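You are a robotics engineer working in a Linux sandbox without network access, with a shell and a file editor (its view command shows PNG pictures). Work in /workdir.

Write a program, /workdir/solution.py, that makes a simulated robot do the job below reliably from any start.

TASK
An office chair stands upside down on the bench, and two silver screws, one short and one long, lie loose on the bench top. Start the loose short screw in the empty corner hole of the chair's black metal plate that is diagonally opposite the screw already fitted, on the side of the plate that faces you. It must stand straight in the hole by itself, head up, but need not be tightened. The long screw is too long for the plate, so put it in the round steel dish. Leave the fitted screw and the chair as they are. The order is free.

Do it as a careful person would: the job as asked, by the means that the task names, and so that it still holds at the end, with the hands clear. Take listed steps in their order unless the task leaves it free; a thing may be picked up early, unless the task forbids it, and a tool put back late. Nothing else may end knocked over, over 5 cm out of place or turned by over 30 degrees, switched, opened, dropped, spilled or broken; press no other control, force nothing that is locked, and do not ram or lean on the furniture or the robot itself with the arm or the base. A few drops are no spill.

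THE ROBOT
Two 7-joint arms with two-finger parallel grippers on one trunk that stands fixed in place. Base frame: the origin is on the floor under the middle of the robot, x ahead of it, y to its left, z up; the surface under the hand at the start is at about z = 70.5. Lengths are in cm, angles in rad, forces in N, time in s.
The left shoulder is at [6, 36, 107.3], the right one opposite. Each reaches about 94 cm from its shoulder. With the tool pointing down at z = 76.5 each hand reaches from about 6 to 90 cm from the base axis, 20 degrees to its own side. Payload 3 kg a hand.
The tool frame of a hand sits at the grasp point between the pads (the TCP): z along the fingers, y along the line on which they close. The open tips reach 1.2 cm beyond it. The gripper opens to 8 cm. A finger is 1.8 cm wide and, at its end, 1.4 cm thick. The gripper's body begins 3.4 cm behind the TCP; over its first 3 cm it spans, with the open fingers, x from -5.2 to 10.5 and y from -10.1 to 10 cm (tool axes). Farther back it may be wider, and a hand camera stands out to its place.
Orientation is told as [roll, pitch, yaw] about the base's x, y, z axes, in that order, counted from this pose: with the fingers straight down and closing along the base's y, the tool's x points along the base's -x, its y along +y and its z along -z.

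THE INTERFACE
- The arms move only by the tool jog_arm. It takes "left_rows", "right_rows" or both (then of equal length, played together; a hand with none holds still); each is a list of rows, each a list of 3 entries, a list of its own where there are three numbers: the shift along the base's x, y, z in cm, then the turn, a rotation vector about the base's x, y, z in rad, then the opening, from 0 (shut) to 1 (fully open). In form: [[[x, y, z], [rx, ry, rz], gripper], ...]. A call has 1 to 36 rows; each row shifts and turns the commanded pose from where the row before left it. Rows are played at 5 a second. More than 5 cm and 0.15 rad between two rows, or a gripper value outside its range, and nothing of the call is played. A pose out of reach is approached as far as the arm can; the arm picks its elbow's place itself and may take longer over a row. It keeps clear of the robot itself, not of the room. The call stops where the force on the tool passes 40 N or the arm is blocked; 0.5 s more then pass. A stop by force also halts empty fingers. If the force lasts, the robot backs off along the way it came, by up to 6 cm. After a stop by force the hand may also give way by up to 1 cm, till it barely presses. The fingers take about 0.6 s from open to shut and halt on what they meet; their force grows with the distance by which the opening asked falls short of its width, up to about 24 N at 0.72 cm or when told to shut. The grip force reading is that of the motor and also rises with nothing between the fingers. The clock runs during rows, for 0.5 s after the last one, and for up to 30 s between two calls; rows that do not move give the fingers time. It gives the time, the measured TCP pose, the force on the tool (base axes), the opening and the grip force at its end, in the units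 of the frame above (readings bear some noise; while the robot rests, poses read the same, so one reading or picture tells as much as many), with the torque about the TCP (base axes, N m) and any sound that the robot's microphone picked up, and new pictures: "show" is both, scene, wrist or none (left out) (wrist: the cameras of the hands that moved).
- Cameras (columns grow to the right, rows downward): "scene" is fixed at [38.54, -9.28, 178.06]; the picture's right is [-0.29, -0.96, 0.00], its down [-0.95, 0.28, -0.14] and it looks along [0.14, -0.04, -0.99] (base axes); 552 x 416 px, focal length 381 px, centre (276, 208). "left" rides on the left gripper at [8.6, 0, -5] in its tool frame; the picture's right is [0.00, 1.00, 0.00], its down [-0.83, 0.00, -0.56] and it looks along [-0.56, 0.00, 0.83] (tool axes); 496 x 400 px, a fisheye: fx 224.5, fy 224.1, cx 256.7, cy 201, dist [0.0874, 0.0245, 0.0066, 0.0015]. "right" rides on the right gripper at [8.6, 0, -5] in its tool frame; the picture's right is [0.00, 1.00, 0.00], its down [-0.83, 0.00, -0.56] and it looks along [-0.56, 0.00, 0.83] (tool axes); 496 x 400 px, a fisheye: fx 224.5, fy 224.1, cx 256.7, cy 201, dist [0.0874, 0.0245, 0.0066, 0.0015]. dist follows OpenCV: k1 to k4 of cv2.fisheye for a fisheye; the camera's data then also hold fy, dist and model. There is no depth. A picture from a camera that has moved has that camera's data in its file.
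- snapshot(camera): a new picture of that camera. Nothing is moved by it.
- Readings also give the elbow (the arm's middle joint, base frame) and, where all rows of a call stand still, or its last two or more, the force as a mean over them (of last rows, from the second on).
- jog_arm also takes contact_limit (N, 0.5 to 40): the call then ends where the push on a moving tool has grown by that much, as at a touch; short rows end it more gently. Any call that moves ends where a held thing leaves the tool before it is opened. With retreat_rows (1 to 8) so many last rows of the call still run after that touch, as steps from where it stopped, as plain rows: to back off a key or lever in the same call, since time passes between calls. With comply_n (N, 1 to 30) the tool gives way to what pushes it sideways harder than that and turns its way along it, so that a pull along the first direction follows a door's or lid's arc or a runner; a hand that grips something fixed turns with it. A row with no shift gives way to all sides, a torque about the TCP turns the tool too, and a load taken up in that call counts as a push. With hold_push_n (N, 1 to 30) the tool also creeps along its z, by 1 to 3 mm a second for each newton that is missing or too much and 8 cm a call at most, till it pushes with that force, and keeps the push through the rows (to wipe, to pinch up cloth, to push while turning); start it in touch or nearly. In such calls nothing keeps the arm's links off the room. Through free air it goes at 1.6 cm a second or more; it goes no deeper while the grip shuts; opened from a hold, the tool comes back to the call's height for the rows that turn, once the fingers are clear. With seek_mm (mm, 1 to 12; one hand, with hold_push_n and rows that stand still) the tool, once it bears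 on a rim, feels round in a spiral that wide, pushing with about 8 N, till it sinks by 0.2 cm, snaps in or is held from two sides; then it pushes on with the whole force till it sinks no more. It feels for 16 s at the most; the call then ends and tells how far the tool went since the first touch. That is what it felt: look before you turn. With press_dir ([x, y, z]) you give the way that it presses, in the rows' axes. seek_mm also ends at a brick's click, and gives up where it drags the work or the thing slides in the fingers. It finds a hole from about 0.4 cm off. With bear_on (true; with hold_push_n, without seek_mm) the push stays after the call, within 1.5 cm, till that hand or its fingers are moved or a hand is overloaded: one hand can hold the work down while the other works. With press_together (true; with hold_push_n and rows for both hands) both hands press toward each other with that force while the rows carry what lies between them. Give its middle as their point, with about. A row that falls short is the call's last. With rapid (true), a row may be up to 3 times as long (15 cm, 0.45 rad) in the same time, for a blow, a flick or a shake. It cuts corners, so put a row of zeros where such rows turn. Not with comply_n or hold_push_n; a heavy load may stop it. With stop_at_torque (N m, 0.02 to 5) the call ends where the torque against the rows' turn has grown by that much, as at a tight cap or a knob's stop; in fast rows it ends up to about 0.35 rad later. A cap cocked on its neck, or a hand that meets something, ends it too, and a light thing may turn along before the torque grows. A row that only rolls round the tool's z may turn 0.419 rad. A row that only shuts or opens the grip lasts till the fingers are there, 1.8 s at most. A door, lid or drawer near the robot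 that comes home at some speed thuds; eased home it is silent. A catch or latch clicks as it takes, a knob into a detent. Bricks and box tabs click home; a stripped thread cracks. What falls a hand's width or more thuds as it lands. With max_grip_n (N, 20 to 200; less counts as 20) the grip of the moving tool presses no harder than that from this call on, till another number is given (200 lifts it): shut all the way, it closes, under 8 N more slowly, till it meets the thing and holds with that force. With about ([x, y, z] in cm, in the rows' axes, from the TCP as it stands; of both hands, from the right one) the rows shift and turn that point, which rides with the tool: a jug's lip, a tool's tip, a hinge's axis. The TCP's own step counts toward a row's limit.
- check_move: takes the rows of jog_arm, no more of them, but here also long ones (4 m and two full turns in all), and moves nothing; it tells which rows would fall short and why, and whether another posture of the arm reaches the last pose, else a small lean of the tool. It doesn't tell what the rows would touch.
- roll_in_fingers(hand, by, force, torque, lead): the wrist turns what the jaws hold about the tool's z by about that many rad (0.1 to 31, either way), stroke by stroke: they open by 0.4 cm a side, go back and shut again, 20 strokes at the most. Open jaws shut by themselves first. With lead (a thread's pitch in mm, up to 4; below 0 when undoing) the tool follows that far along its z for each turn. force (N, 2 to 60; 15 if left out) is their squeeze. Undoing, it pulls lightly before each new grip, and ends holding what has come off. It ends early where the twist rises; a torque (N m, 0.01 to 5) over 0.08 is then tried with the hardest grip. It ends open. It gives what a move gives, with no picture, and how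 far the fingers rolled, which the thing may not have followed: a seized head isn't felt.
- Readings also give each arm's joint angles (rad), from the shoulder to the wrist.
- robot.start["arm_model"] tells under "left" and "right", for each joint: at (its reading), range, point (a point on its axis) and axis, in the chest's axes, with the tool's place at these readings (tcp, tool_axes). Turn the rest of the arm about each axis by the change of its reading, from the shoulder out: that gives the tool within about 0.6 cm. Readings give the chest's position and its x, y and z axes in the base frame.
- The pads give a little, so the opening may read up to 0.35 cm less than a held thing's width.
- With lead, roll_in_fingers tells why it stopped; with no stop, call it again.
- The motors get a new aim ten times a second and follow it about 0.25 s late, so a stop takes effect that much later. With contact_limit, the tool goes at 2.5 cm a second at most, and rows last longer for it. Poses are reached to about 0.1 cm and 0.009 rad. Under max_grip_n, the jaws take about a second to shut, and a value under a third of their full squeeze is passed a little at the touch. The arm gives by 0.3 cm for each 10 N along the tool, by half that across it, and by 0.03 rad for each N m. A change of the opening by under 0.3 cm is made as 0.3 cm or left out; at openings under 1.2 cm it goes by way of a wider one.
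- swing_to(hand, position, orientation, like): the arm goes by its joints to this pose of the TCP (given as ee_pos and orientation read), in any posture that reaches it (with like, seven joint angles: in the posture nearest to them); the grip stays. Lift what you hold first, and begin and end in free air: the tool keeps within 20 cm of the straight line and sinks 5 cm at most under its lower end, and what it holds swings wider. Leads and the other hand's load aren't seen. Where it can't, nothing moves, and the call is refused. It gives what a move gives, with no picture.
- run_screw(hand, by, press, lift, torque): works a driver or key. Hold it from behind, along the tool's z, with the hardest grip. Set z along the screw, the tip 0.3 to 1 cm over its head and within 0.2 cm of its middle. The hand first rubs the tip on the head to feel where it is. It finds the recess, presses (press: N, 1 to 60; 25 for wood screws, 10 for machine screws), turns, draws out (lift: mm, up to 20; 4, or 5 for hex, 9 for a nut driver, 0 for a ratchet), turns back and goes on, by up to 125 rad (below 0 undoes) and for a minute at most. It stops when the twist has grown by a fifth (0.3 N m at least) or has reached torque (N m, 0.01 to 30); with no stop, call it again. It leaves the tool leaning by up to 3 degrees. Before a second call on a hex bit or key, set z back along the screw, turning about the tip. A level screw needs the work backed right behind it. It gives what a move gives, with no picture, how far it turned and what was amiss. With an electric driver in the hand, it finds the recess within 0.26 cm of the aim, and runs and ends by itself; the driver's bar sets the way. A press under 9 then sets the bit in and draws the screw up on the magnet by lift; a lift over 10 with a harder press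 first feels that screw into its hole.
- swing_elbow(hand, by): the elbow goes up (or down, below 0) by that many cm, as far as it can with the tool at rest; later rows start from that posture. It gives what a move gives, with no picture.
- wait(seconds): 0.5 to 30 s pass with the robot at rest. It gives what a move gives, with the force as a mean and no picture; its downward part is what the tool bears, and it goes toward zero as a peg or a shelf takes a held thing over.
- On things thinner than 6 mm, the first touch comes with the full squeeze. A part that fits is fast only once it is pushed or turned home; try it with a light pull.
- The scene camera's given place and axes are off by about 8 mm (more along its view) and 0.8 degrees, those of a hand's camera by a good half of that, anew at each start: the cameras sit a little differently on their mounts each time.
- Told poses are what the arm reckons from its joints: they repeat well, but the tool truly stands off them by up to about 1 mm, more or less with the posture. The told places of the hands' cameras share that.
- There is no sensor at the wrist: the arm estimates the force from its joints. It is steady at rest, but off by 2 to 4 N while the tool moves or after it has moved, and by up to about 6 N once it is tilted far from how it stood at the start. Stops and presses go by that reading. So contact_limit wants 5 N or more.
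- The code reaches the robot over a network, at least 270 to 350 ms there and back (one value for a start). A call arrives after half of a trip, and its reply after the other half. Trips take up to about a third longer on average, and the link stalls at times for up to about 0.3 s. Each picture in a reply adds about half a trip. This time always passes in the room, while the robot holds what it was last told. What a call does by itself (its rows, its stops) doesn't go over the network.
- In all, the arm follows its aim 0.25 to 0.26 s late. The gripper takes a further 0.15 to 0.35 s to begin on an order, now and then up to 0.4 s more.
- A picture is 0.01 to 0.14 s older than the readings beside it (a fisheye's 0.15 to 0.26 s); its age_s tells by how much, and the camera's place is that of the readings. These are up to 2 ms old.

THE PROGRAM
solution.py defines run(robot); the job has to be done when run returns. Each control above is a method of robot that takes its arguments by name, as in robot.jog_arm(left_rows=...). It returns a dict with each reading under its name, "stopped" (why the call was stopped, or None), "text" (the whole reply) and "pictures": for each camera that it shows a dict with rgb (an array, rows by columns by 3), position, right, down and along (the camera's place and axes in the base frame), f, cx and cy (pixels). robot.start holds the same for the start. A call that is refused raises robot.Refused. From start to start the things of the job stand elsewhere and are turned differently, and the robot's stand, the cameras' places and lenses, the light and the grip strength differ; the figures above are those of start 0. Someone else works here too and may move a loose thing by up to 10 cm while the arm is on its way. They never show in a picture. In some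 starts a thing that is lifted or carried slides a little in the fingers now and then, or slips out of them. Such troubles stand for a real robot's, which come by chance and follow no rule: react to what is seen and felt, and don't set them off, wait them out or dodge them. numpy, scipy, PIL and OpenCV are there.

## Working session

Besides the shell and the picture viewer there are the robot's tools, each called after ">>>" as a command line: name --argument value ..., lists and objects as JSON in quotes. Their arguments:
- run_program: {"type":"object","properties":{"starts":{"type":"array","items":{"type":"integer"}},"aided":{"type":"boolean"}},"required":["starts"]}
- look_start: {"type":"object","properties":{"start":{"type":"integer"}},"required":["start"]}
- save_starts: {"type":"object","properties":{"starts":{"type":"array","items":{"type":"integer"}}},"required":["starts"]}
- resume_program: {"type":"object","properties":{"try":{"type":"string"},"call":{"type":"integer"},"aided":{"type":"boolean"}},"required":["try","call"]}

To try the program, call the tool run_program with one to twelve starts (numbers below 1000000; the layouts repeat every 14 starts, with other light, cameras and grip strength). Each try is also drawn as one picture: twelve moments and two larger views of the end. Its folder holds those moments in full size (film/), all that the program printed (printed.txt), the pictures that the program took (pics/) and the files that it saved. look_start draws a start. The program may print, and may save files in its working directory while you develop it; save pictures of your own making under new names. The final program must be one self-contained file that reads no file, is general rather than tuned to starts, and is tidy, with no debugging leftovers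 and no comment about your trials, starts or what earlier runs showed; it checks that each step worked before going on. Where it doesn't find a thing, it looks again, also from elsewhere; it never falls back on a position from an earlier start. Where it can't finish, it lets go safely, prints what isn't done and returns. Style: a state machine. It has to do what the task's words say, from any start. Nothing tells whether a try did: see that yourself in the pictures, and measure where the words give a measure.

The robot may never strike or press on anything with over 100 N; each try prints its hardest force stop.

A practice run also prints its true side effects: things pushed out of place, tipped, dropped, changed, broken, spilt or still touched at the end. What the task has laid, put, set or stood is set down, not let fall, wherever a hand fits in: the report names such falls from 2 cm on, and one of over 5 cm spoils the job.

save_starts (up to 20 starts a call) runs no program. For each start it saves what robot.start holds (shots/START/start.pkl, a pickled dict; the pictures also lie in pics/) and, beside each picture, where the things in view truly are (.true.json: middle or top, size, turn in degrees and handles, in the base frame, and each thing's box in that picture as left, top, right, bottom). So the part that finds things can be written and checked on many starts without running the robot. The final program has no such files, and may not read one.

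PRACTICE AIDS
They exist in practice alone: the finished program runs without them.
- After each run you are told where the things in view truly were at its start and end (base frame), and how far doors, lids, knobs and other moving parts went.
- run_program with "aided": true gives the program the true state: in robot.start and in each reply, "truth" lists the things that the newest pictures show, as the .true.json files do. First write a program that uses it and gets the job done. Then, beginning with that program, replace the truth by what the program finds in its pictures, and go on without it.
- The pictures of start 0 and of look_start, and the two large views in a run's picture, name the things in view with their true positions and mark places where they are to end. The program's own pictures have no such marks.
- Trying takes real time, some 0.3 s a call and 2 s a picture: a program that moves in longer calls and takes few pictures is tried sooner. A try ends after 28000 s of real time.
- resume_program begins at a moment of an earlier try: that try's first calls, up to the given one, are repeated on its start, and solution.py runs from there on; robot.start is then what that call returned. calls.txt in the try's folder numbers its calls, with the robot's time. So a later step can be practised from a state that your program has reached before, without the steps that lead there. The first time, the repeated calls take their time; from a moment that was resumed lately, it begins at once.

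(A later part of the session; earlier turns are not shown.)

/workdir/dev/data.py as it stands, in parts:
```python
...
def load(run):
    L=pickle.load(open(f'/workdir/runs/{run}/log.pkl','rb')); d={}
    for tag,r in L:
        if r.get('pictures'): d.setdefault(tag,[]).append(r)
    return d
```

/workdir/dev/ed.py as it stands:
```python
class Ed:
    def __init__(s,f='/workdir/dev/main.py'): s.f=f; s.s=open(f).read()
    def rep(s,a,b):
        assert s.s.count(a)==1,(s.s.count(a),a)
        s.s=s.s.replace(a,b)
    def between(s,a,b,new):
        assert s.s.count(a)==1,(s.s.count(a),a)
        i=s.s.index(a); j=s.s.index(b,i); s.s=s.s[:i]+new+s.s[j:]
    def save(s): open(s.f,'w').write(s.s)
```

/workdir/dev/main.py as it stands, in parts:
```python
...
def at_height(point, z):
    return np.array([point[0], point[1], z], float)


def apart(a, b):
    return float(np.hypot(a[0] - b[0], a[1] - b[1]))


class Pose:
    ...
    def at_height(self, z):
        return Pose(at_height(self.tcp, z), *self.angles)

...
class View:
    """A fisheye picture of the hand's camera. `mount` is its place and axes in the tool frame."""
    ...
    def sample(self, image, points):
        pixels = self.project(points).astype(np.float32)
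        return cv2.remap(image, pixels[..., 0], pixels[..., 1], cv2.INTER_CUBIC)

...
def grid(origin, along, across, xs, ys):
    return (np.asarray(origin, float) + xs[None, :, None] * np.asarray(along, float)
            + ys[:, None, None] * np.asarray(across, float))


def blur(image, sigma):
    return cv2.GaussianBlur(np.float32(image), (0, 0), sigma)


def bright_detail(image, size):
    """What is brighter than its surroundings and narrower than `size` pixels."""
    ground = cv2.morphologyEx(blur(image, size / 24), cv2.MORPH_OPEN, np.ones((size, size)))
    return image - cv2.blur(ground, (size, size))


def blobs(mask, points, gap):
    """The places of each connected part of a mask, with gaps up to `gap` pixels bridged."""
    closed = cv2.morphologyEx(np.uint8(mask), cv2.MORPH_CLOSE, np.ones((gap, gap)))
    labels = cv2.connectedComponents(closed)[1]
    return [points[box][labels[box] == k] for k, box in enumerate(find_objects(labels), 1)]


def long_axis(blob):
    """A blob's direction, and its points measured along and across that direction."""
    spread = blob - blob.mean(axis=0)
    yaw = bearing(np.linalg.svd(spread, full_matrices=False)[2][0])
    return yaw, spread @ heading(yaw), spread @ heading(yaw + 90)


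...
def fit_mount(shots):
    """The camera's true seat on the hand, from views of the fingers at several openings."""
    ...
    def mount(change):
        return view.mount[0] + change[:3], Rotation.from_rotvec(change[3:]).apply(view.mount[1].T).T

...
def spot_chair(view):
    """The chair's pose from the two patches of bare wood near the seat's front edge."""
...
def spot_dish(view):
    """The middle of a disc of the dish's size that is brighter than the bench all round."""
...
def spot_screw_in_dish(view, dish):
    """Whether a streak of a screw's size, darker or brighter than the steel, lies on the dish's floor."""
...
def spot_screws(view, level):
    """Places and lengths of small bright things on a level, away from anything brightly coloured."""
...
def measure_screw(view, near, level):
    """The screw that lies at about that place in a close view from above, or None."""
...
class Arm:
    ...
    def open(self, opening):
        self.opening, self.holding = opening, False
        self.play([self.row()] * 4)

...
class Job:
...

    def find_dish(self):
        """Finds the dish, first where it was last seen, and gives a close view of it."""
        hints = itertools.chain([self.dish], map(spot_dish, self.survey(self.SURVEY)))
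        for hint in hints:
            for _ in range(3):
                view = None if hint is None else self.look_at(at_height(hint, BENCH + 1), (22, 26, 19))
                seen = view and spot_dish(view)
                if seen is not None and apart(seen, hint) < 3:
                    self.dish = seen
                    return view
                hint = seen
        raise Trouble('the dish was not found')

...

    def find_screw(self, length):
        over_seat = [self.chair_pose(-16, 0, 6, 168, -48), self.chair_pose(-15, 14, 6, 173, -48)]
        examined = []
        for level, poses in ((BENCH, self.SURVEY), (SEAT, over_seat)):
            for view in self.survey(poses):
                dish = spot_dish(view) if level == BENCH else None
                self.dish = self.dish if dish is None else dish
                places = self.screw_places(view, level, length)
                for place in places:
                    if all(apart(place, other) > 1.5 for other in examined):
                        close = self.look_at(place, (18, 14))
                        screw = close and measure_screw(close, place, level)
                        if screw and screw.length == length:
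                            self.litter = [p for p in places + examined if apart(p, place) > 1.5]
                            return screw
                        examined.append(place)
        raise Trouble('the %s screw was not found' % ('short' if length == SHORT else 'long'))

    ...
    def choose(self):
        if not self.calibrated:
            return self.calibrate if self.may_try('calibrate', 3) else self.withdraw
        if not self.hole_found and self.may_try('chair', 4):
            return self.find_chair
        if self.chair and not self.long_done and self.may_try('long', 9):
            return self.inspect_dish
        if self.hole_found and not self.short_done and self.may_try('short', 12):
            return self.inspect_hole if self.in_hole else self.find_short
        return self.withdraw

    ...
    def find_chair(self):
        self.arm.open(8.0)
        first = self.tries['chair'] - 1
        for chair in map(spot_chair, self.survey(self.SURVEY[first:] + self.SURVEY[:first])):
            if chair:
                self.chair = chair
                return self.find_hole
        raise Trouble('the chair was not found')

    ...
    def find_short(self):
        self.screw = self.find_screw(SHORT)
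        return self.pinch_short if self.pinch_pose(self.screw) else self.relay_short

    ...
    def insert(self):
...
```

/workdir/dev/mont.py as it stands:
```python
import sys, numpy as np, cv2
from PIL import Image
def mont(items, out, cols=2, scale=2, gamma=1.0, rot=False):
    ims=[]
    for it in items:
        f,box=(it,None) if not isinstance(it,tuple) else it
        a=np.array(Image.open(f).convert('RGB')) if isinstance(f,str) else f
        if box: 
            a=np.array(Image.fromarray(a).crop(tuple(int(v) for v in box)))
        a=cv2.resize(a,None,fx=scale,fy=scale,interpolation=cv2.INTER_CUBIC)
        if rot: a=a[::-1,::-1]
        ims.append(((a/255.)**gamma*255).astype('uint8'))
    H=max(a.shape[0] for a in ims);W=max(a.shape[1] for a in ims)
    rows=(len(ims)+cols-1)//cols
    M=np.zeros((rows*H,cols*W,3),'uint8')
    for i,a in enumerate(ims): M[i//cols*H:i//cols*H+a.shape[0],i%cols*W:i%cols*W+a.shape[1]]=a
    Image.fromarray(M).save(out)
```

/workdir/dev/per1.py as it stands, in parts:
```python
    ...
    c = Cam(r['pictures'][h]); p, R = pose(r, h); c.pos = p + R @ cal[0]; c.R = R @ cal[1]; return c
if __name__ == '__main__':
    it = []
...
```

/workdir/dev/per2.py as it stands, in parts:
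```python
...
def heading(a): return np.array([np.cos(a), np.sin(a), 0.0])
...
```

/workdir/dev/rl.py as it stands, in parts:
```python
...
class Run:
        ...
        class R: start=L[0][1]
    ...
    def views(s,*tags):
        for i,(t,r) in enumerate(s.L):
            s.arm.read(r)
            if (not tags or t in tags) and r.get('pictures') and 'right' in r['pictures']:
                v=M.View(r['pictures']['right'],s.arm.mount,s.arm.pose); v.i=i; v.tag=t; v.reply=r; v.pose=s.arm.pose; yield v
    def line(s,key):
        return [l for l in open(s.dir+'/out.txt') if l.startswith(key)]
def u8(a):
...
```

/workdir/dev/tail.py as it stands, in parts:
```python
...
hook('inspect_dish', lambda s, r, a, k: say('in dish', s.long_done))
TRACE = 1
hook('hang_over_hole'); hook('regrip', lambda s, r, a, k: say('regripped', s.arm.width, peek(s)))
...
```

View /tmp/m.png

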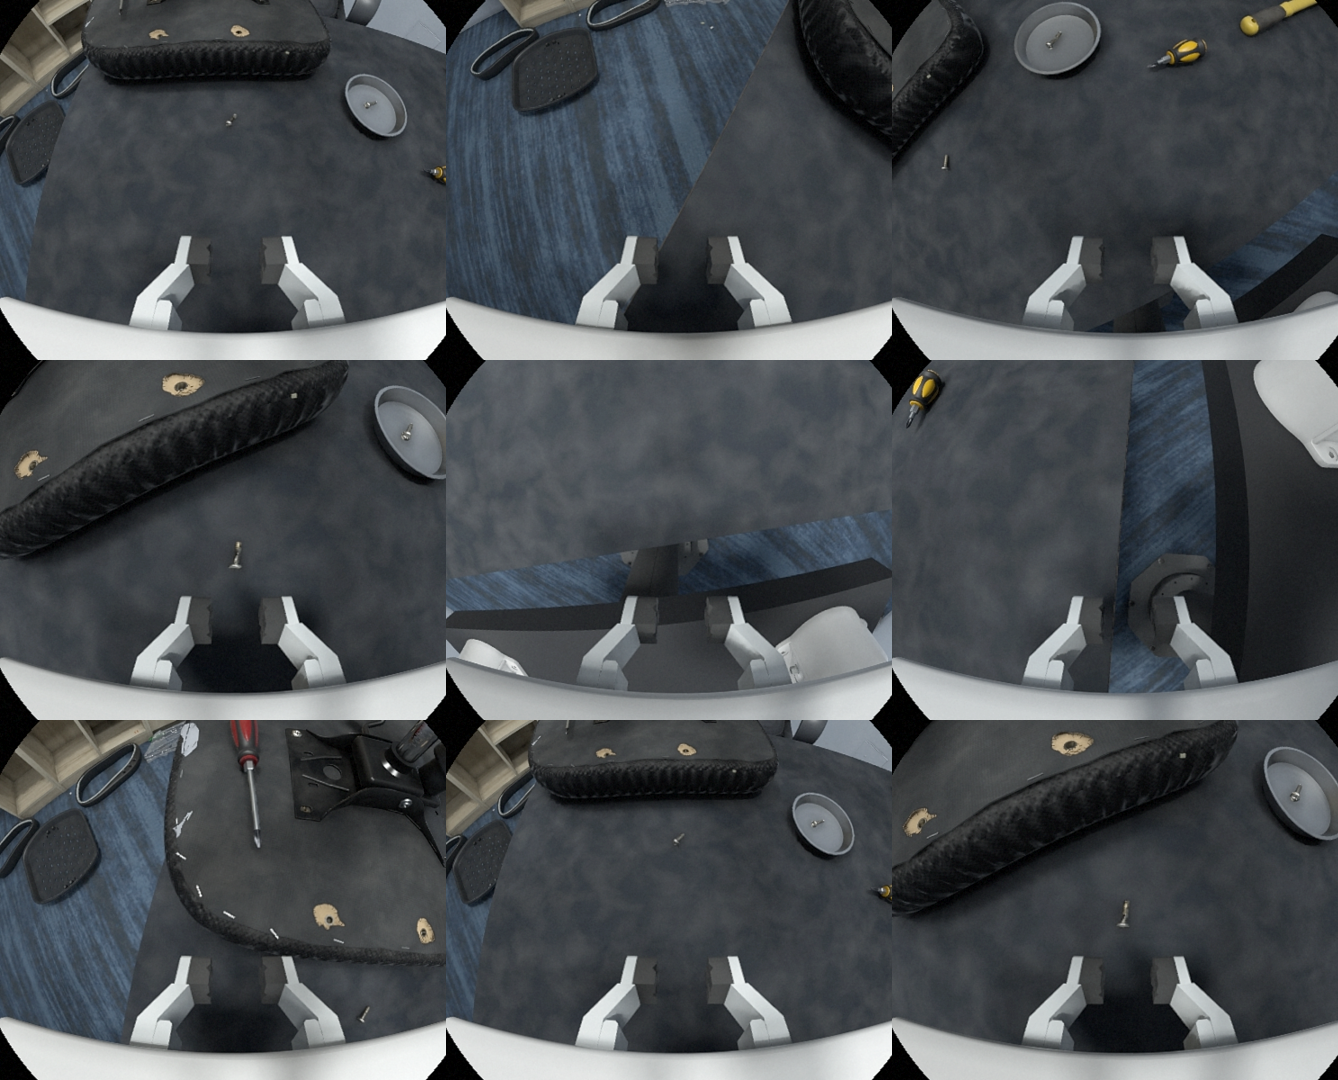

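```bash
cd /workdir; cat > dev/pv.py <<'E'
"""Views rebuilt from a try's pics folder."""
import sys,json,glob,os; sys.path.insert(0,'/workdir/dev')
import main as M, numpy as np, cv2
from PIL import Image
from mont import mont
from scipy.spatial.transform import Rotation
np.set_printoptions(linewidth=200,precision=2,suppress=True)
class P:
    def __init__(s,tcp,axes): s.tcp,s.axes=tcp,axes
    def place(s,p): return s.tcp+np.asarray(p,float)@s.axes.T
NOM=(np.array([8.6,0,-5.0]),Rotation.from_matrix(np.column_stack([[0,1,0],[-0.829,0,-0.559],[-0.559,0,0.829]])).as_matrix())
class Try:
    def __init__(s,name):
        s.d=glob.glob('/workdir/runs/%s*'%name)[0]+'/pics/'
        s.ids=sorted(int(os.path.basename(f)[:-10]) for f in glob.glob(s.d+'*_right.png'))
        s.mount=NOM
        m=M.fit_mount([(s.view(i),o) for i,o in zip(s.ids[1:4],(1.6,4.8,8.0))])
        s.ok=m is not None
        if m: s.mount=m
    def view(s,i):
        j=json.load(open(s.d+'%03d_right.json'%i)); j['rgb']=np.array(Image.open(s.d+'%03d_right.png'%i).convert('RGB'))
        A=Rotation.from_matrix(np.column_stack([j['right'],j['down'],j['along']])).as_matrix()
        axes=A@NOM[1].T; pose=P(np.array(j['position'])-axes@NOM[0],axes)
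        v=M.View(j,s.mount,pose); v.pose=pose; return v
def u8(a):
    a=np.clip(a,0,255).astype('uint8')
    return a if a.ndim==3 else np.repeat(a[...,None],3,2)
E
cat > /tmp/c.py <<'E'
import sys; sys.path.insert(0,'/workdir/dev')
from pv import *
T=Try('046_start2811'); print(T.ok,T.mount[0])
for i in (238,247,303): print(i,M.spot_screws(T.view(i),M.BENCH))
ims=[]
old=M.trace_screw
def tr(*a):
    r=old(*a); print('   trace',r); return r
M.trace_screw=tr
for i in (251,308,311,313):
    v=T.view(i); near=M.spot_screws(T.view(303),M.BENCH); near=min((p for p,_ in near),key=lambda p:M.apart(p,[63,5]))
    step=.04; xs=np.arange(-4,4,step); pts=M.grid(M.at_height(near,71),[1,0,0],[0,1,0],xs,xs)
    g=v.sample(v.grey,pts); det=M.blur(M.bright_detail(g,45),2.5); mask=det>max(10,.2*det[62:138,62:138].max())
    for b in M.blobs(mask,pts,9):
        y,al,ac=M.long_axis(b); print(i,'blob',len(b)*step**2,y,np.ptp(al),np.ptp(ac))
    print(i,M.measure_screw(v,near,M.BENCH))
    ims+=[u8(v.sample(v.rgb,pts)*1.3),u8(mask*255)]
mont(ims,'/tmp/m.png',cols=4,scale=1.6)
E
python /tmp/c.py
```

```text
True [ 8.25 -0.25 -5.25]
238 [(array([52.18, 39.1 , 71.  ]), np.float64(1.4179033442005502))]
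247 [(array([75.25, -6.63, 71.  ]), np.float64(3.224956616983243)), (array([63.03,  5.09, 71.  ]), np.float64(2.6316391923803035))]
303 [(array([62.86,  4.91, 71.  ]), np.float64(2.1556385569992487))]
251 blob 0.30560000000000004 164.47573543687474 0.8735895886110587 0.44107653659351
251 blob 0.6688000000000001 146.29835343796063 1.2869739313596704 0.9762185171132737
251 None
308 blob 1.0416 150.77820109497688 2.3703582281635596 0.9088476031453067
   trace (array([61.98,  5.12, 71.17]), np.float64(5.146993241028558), np.float64(2.2541062053106726))
   trace (array([62.03,  5.14, 71.14]), np.float64(-1.8707844157835078), np.float64(2.2271916211396454))
   trace (array([62.01,  5.14, 71.15]), np.float64(0.35919021717365085), np.float64(2.24334069788456))
308 Screw(head=array([62.01,  5.14, 71.15]), yaw=np.float64(334.4136001373956), length=2.25, level=70.5)
311 blob 0.5424 74.11371174585275 0.8952106328604099 0.7691450625581165
311 blob 0.020800000000000003 -10.64320255683008 0.17202281510861855 0.10078680418678701
311 blob 1.1280000000000001 151.08066838792294 2.40826855841766 1.0337204559453248
311 blob 0.3648 175.28416685517962 1.2123804303586407 0.42824289237495167
311 blob 0.0528 -3.428631694086481 0.3242116377077717 0.16928244332116874
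   trace (array([62.06,  5.22, 71.15]), np.float64(-0.09227564735329989), np.float64(2.186277653723955))
   trace (array([62.06,  5.22, 71.15]), np.float64(0.33374414319329293), np.float64(2.1842004540190105))
   trace (array([62.06,  5.22, 71.15]), np.float64(0.014093188774017048), np.float64(2.1840671150386335))
311 Screw(head=array([62.04,  5.23, 71.15]), yaw=np.float64(331.33623007253703), length=2.25, level=70.5)
313 blob 0.8320000000000001 -9.033752480175936 1.1356908580523106 0.8753651442339521
313 blob 1.1616 152.4192760619305 2.473304637274567 1.0191697040387764
313 blob 0.46240000000000003 171.7506854481561 1.0803038142664818 0.623076513482538
313 blob 0.34240000000000004 176.92797805771687 0.9208215702587104 0.4101434257617096
   trace (array([62.  ,  5.25, 71.16]), np.float64(-0.45178705341431696), np.float64(2.255620414614677))
   trace (array([62.  ,  5.24, 71.15]), np.float64(0.3104414770849354), np.float64(2.254148341827095))
   trace (array([62.  ,  5.24, 71.15]), np.float64(-0.011273125337508405), np.float64(2.2547217235714196))
313 Screw(head=array([62.  ,  5.24, 71.15]), yaw=np.float64(332.26665736026365), length=2.25, level=70.5)
```

View /tmp/m.png

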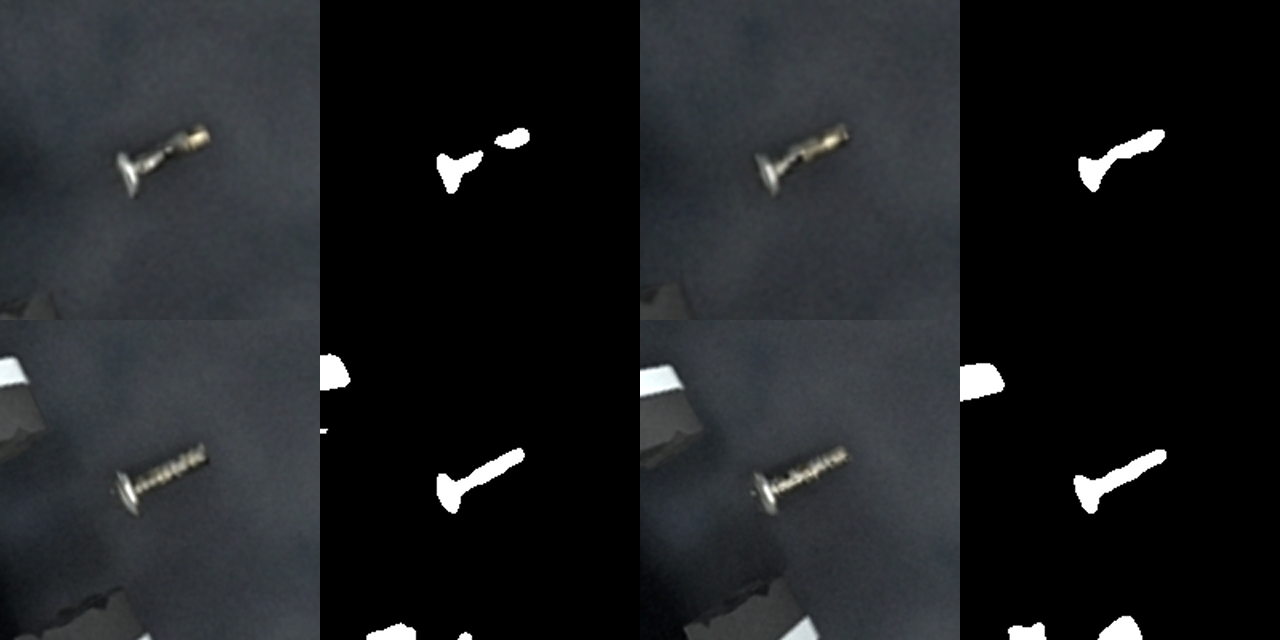

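```bash
cd /workdir; ls runs/*/log.pkl | wc -l; du -sh runs shots 2>/dev/null; ls shots | wc -l; ls -d runs/*/pics | wc -l; ls dev; awk 'NR>=92 && NR<=222 {printf "%s:%.1f ", $1, $2-p} {p=$2}' runs/046_start2811/calls.txt; echo; grep -v jog_arm runs/046_start2811/calls.txt | head
```

```text
61
933M	runs
38M	shots
14
7
data.py
drop1.py
ds.py
ed.py
exp1.py
exp10.py
exp11.py
exp12.py
exp13.py
exp14.py
exp15.py
exp16.py
exp17.py
exp18.py
exp19.py
exp2.py
exp20.py
exp3.py
exp4.py
exp5.py
exp6.py
exp7.py
exp8.py
exp9.py
feas.py
he.py
ik1.py
lib.py
main.py
main_044.py
mont.py
per1.py
per2.py
per3.py
pv.py
reach.py
rl.py
sh.sh
t1.py
t10.py
t2.py
t3.py
t4.py
t5.py
t6.py
t7.py
t8.py
t9.py
tail.py
92:1.3 93:1.5 94:1.2 95:2.3 96:1.2 97:1.3 98:1.3 99:1.2 100:1.3 101:1.3 102:1.9 103:1.3 104:1.3 105:1.2 106:1.3 107:1.2 108:1.3 109:2.1 110:1.3 111:1.2 112:2.3 113:1.3 114:1.3 115:1.2 116:1.3 117:1.9 118:1.2 119:1.3 120:1.3 121:1.2 122:1.3 123:1.3 124:1.7 125:2.3 126:1.3 127:1.2 128:1.3 129:1.3 130:1.2 131:1.2 132:2.2 133:2.1 134:1.3 135:1.2 136:1.3 137:1.2 138:1.3 139:1.3 140:1.9 141:1.9 142:1.2 143:1.3 144:1.3 145:1.3 146:1.4 147:1.3 148:1.9 149:2.7 150:1.2 151:1.3 152:2.1 153:1.2 154:1.3 155:1.2 156:3.2 157:1.3 158:1.5 159:1.4 160:1.3 161:1.2 162:1.3 163:1.7 164:1.6 165:1.7 166:1.6 167:1.7 168:1.7 169:1.7 170:1.6 171:1.7 172:1.7 173:1.6 174:1.7 175:1.9 176:1.6 177:1.7 178:1.6 179:1.7 180:1.7 181:1.6 182:1.7 183:1.7 184:1.7 185:1.7 186:1.6 187:1.7 188:1.7 189:1.7 190:2.2 191:1.3 192:4.5 193:1.1 194:1.6 195:4.1 196:2.3 197:2.0 198:1.5 199:2.0 200:1.7 201:1.2 202:2.3 203:2.9 204:1.2 205:1.3 206:1.5 207:3.8 208:1.7 209:1.3 210:2.2 211:2.6 212:1.3 213:1.3 214:1.4 215:2.9 216:1.5 217:1.3 218:2.1 219:3.3 220:1.2 221:1.3 222:1.5 
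```

```bash
cd /workdir; cp dev/main.py dev/main_046.py; cat > solution.py <<'E'
import numpy as np
def run(robot):
    s=robot.start
    print(s['right_ee_pos'],s['right_orientation'],s['right_width'],s['right_wrist_force'])
    for cam in ('right','scene','left'):
        r=robot.snapshot(camera=cam)
        print(cam,[x for x in r.get('truth') or [] if 'short' in x['name'] or 'hole' in x['name']])
E
```

```text
(no output)
```

>>> resume_program --try "046_start2811" --call 161 --aided true

```text
start 2811: the program ran to its end; ended at 283 s after 3 calls; force stops 0; side effects: screw short is still touched; picture: runs/047_start2811/film.png
truly, at the start (base frame, cm): short screw middle [53.9, 3.6, 71.0], turned -90.0 degrees; near right plate hole top [85.5, 1.1, 78.0], turned -90.0 degrees; long screw middle [53.5, 17.6, 71.0], turned -90.0 degrees; screw dish middle [69.8, -21.9, 71.8], turned 83.0 degrees; castor middle [63.0, 8.6, 116.7], turned -90.0 degrees; castor socket middle [85.7, -16.7, 113.5], turned to 0.0 degrees (shut 0.0, open 360.0); stubby screwdriver middle [57.7, -35.9, 72.1], turned 87.0 degrees; five-star base middle [92.9, 12.5, 112.1], turned to -0.0 degrees (shut 0.0, open 360.0); red screwdriver middle [88.8, 29.0, 80.0], turned -175.0 degrees; tilt housing middle [93.1, 11.8, 84.0], turned to -0.0 degrees (shut 0.0, open 12.0); tilt mechanism middle [92.8, 13.1, 80.3], turned -78.0 degrees
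truly, at the end (base frame, cm): short screw middle [84.6, 0.9, 79.6], turned 171.0 degrees; near right plate hole top [85.4, 1.1, 78.0], turned -90.0 degrees; long screw middle [70.4, -21.5, 71.4], turned 32.0 degrees; screw dish middle [69.8, -21.9, 71.8], turned 83.0 degrees; tension knob middle [94.5, 5.2, 85.2], turned to 360.0 degrees (shut 0.0, open 1440.0); tilt housing middle [93.1, 11.8, 84.0], turned to -0.0 degrees (shut 0.0, open 12.0); tilt mechanism middle [92.8, 13.1, 80.3], turned -78.0 degrees; chair seat middle [94.4, 14.2, 74.5], turned -90.0 degrees; height lever middle [101.9, 16.9, 84.5], turned to -0.0 degrees (shut 0.0, open 12.0); red screwdriver middle [88.8, 29.0, 80.0], turned -175.0 degrees; five-star base middle [92.9, 12.5, 112.0], turned to -0.0 degrees (shut 0.0, open 360.0); castor socket middle [85.7, -16.7, 113.5], turned to -0.0 degrees (shut 0.0, open 360.0); castor middle [63.0, 8.6, 116.7], turned -90.0 degrees
truly, parts that move: castor socket turns from 0 (shut) to 360 (open) degrees: 0 at the start, 0 to 0 on the way, -0 at the end; five-star base turns from 0 (shut) to 360 (open) degrees: -0 at the start, -0 to -0 on the way, -0 at the end; tilt housing turns from 0 (shut) to 12 (open) degrees: -0 at the start, -0 to -0 on the way, -0 at the end; tension knob turns from 0 (shut) to 1440 (open) degrees: 360 at the start, 360 to 360 on the way, 360 at the end; height lever turns from 0 (shut) to 12 (open) degrees: -0 at the start, -0 to -0 on the way, -0 at the end
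[84.67, 0.89, 81.36] [0.017, -0.63, 0.195] 1.13 [-0.2, -1.3, -1.7]
right [{'name': 'short screw', 'centre': [84.6, 0.9, 79.6], 'size': [1.3, 1.3, 2.6], 'yaw': 171.0, 'tilt': 45, 'foot_top_z': [78.2, 81.1]}, {'name': 'near right plate hole', 'top': [85.4, 1.1, 78.0], 'size': [0.7, 0.7], 'yaw': -90.0}]
scene [{'name': 'short screw', 'centre': [84.6, 0.9, 79.6], 'size': [1.3, 1.3, 2.6], 'yaw': 171.0, 'tilt': 45, 'foot_top_z': [78.2, 81.1]}, {'name': 'near right plate hole', 'top': [85.4, 1.1, 78.0], 'size': [0.7, 0.7], 'yaw': -90.0}]
left [{'name': 'short screw', 'centre': [84.6, 0.9, 79.6], 'size': [1.3, 1.3, 2.6], 'yaw': 171.0, 'tilt': 45, 'foot_top_z': [78.2, 81.1]}, {'name': 'near right plate hole', 'top': [85.4, 1.1, 78.0], 'size': [0.7, 0.7], 'yaw': -90.0}]
```

```bash
cd /workdir; cp dev/main_046.py solution.py; cat > /tmp/e.py <<'E'
import sys; sys.path.insert(0,'/workdir/dev')
from ed import Ed
e=Ed()
e.rep("""    closed = cv2.morphologyEx(np.uint8(mask), cv2.MORPH_CLOSE, np.ones((gap, gap)))
    labels = cv2.connectedComponents(closed)[1]
""","""    grown = cv2.dilate(np.uint8(mask), np.ones((gap, gap)))
    labels = cv2.connectedComponents(grown)[1] * cv2.erode(grown, np.ones((gap, gap)))
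""")
e.rep("for b in blobs(mask, points, 9) if len(b) * step ** 2 > 0.5)","for b in blobs(mask, points, 13) if len(b) * step ** 2 > 0.5)")
e.save()
E
python /tmp/e.py; cat > dev/reg.py <<'E'
import sys,glob,os; sys.path.insert(0,'/workdir/dev')
from rl import *
import main_046 as O
from collections import Counter
from multiprocessing import Pool
def one(f):
    name=os.path.basename(os.path.dirname(f)); C=Counter(); out=[]
    try: R=Run(name)
    except Exception as e: return C,[name+' load '+repr(e)[:60]]
    known=[]
    for l in R.line('screw ') if os.path.exists(R.dir+'/out.txt') else []:
        try:
            a=[float(x) for x in l.replace('[',' ').replace(']',' ').split()[1:]]
            known.append(np.array(a[:3])+M.heading(a[3])*a[4]/2)
        except Exception: pass
    for v in R.views():
        if v.tag in('find_chair','find_hole'):
            a,b=O.spot_chair(v),M.spot_chair(v)
            C['chair',a is not None,b is not None]+=1
            if a and b and M.apart(a.hole,b.hole)>.15: out.append('%s %d chair differs %.2f'%(name,v.i,M.apart(a.hole,b.hole)))
        if v.tag in('find_dish','inspect_dish'):
            d=M.spot_dish(v)
            if d is not None and M.apart(d,v.position)<12: C['dish',O.spot_screw_in_dish(v,d),M.spot_screw_in_dish(v,d)]+=1
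        if v.tag in('find_screw','pinch_short') and known:
            a,b=O.spot_screws(v,M.BENCH),M.spot_screws(v,M.BENCH)
            if v.position[2]>93:
                for k,s in(('old',a),('new',b)):
                    hit=sum(any(M.apart(p,q)<1.5 for q in known) for p,_ in s); C[k+' hits']+=hit; C[k+' other']+=len(s)-hit
            else:
                near=min(known,key=lambda q:M.apart(q,v.position))
                if M.apart(near,v.position)<6:
                    x,y=O.measure_screw(v,near,M.BENCH),M.measure_screw(v,near,M.BENCH)
                    C['measure',x is not None,y is not None]+=1
                    if x and y and (M.apart(x.head,y.head)>.03 or x.length!=y.length): out.append('%s %d differs %.2f'%(name,v.i,M.apart(x.head,y.head)))
                    if (x is None)!=(y is None): out.append('%s %d measure %s %s'%(name,v.i,x is not None,y is not None))
    return C,out
if __name__=='__main__':
    cv2.setNumThreads(1)
    T=Counter()
    with Pool(4) as p:
        for C,out in p.map(one,sorted(glob.glob('/workdir/runs/*/log.pkl'))):
            T+=C
            for l in out: print(l)
    for k in sorted(T,key=str): print(k,T[k])
E
nproc; time python dev/reg.py 2>&1 | tail -40; python /tmp/c.py | grep -v trace | head -8
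```

```text
2
014_start2 load KeyError('right')
015_start2 load KeyError('right')
016_start2 load KeyError('right')
017_start2 load KeyError('right')
018_start2 load KeyError('right')
019_start2 load KeyError('right')
020_start2 load KeyError('right')
021_start2 load KeyError('right')
022_start2 load KeyError('right')
023_start2 load KeyError('right')
024_start2 load KeyError('right')
025_start2 load KeyError('right')
026_start2 load KeyError('right')
027_start2 load KeyError('right')
028_start2 load KeyError('right')
('chair', False, False) 36
('chair', True, True) 36
('dish', False, False) 40
('dish', True, True) 29
('measure', True, True) 95
new hits 83
new other 87
old hits 81
old other 98
True [ 8.25 -0.25 -5.25]
238 [(array([62.86,  4.93, 71.  ]), np.float64(2.6344059597196186)), (array([52.25, 38.58, 71.  ]), np.float64(2.323903632016888))]
247 [(array([ 70.44, -20.23,  71.  ]), np.float64(1.4445709832080273)), (array([63.03,  5.09, 71.  ]), np.float64(2.6316391923803035))]
303 [(array([ 70.27, -20.68,  71.  ]), np.float64(1.536433362041242)), (array([62.86,  4.91, 71.  ]), np.float64(2.1556385569992487))]
251 blob 0.9744 152.39066334166372 2.476685611513763 0.9989838890353574
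251 Screw(head=array([62.04,  5.21, 71.15]), yaw=np.float64(332.26783539308724), length=2.25, level=70.5)
308 blob 1.0416 150.77820109497688 2.3703582281635596 0.9088476031453067
308 Screw(head=array([62.01,  5.14, 71.15]), yaw=np.float64(334.43306458472404), length=2.25, level=70.5)
real	0m55.570s
user	1m41.226s
sys	0m7.410s
```

```bash
cd /workdir; sed -i 's/^TRACE = 1/TRACE = 0/; /^_may = /d; /^Job.may_try = /d' dev/tail.py; cat dev/main.py dev/tail.py > solution.py; python -c "import solution"; rm -rf __pycache__ runs/01[0-9]_*/log.pkl runs/02[0-8]_*/log.pkl; cat dev/sh.sh
```

```text
#!/bin/bash
# compact trace of runs
for d in /workdir/runs/$1*; do echo "== $(basename $d)"; grep -v '^##\|^dish' $d/out.txt | awk '
function flush(){ if(n>0)print "pecks:" pk; n=0; pk=""; if(st!="")print "stops:" st; st="" }
/^peck/{ if(st!="")flush(); n++; s=$0; sub(/^peck \[[^]]*\] /,"",s); split(s,a," "); pk=pk " " substr(a[1],2); next}
/^  stop/{ if(n>0)flush(); st=st " " $3; next}
{flush(); if($1=="stroke"){gsub(/\(-?[0-9]+, /,""); gsub(/\),?/,"")}; print} END{flush()}' | cut -c1-${2:-190}; done
```

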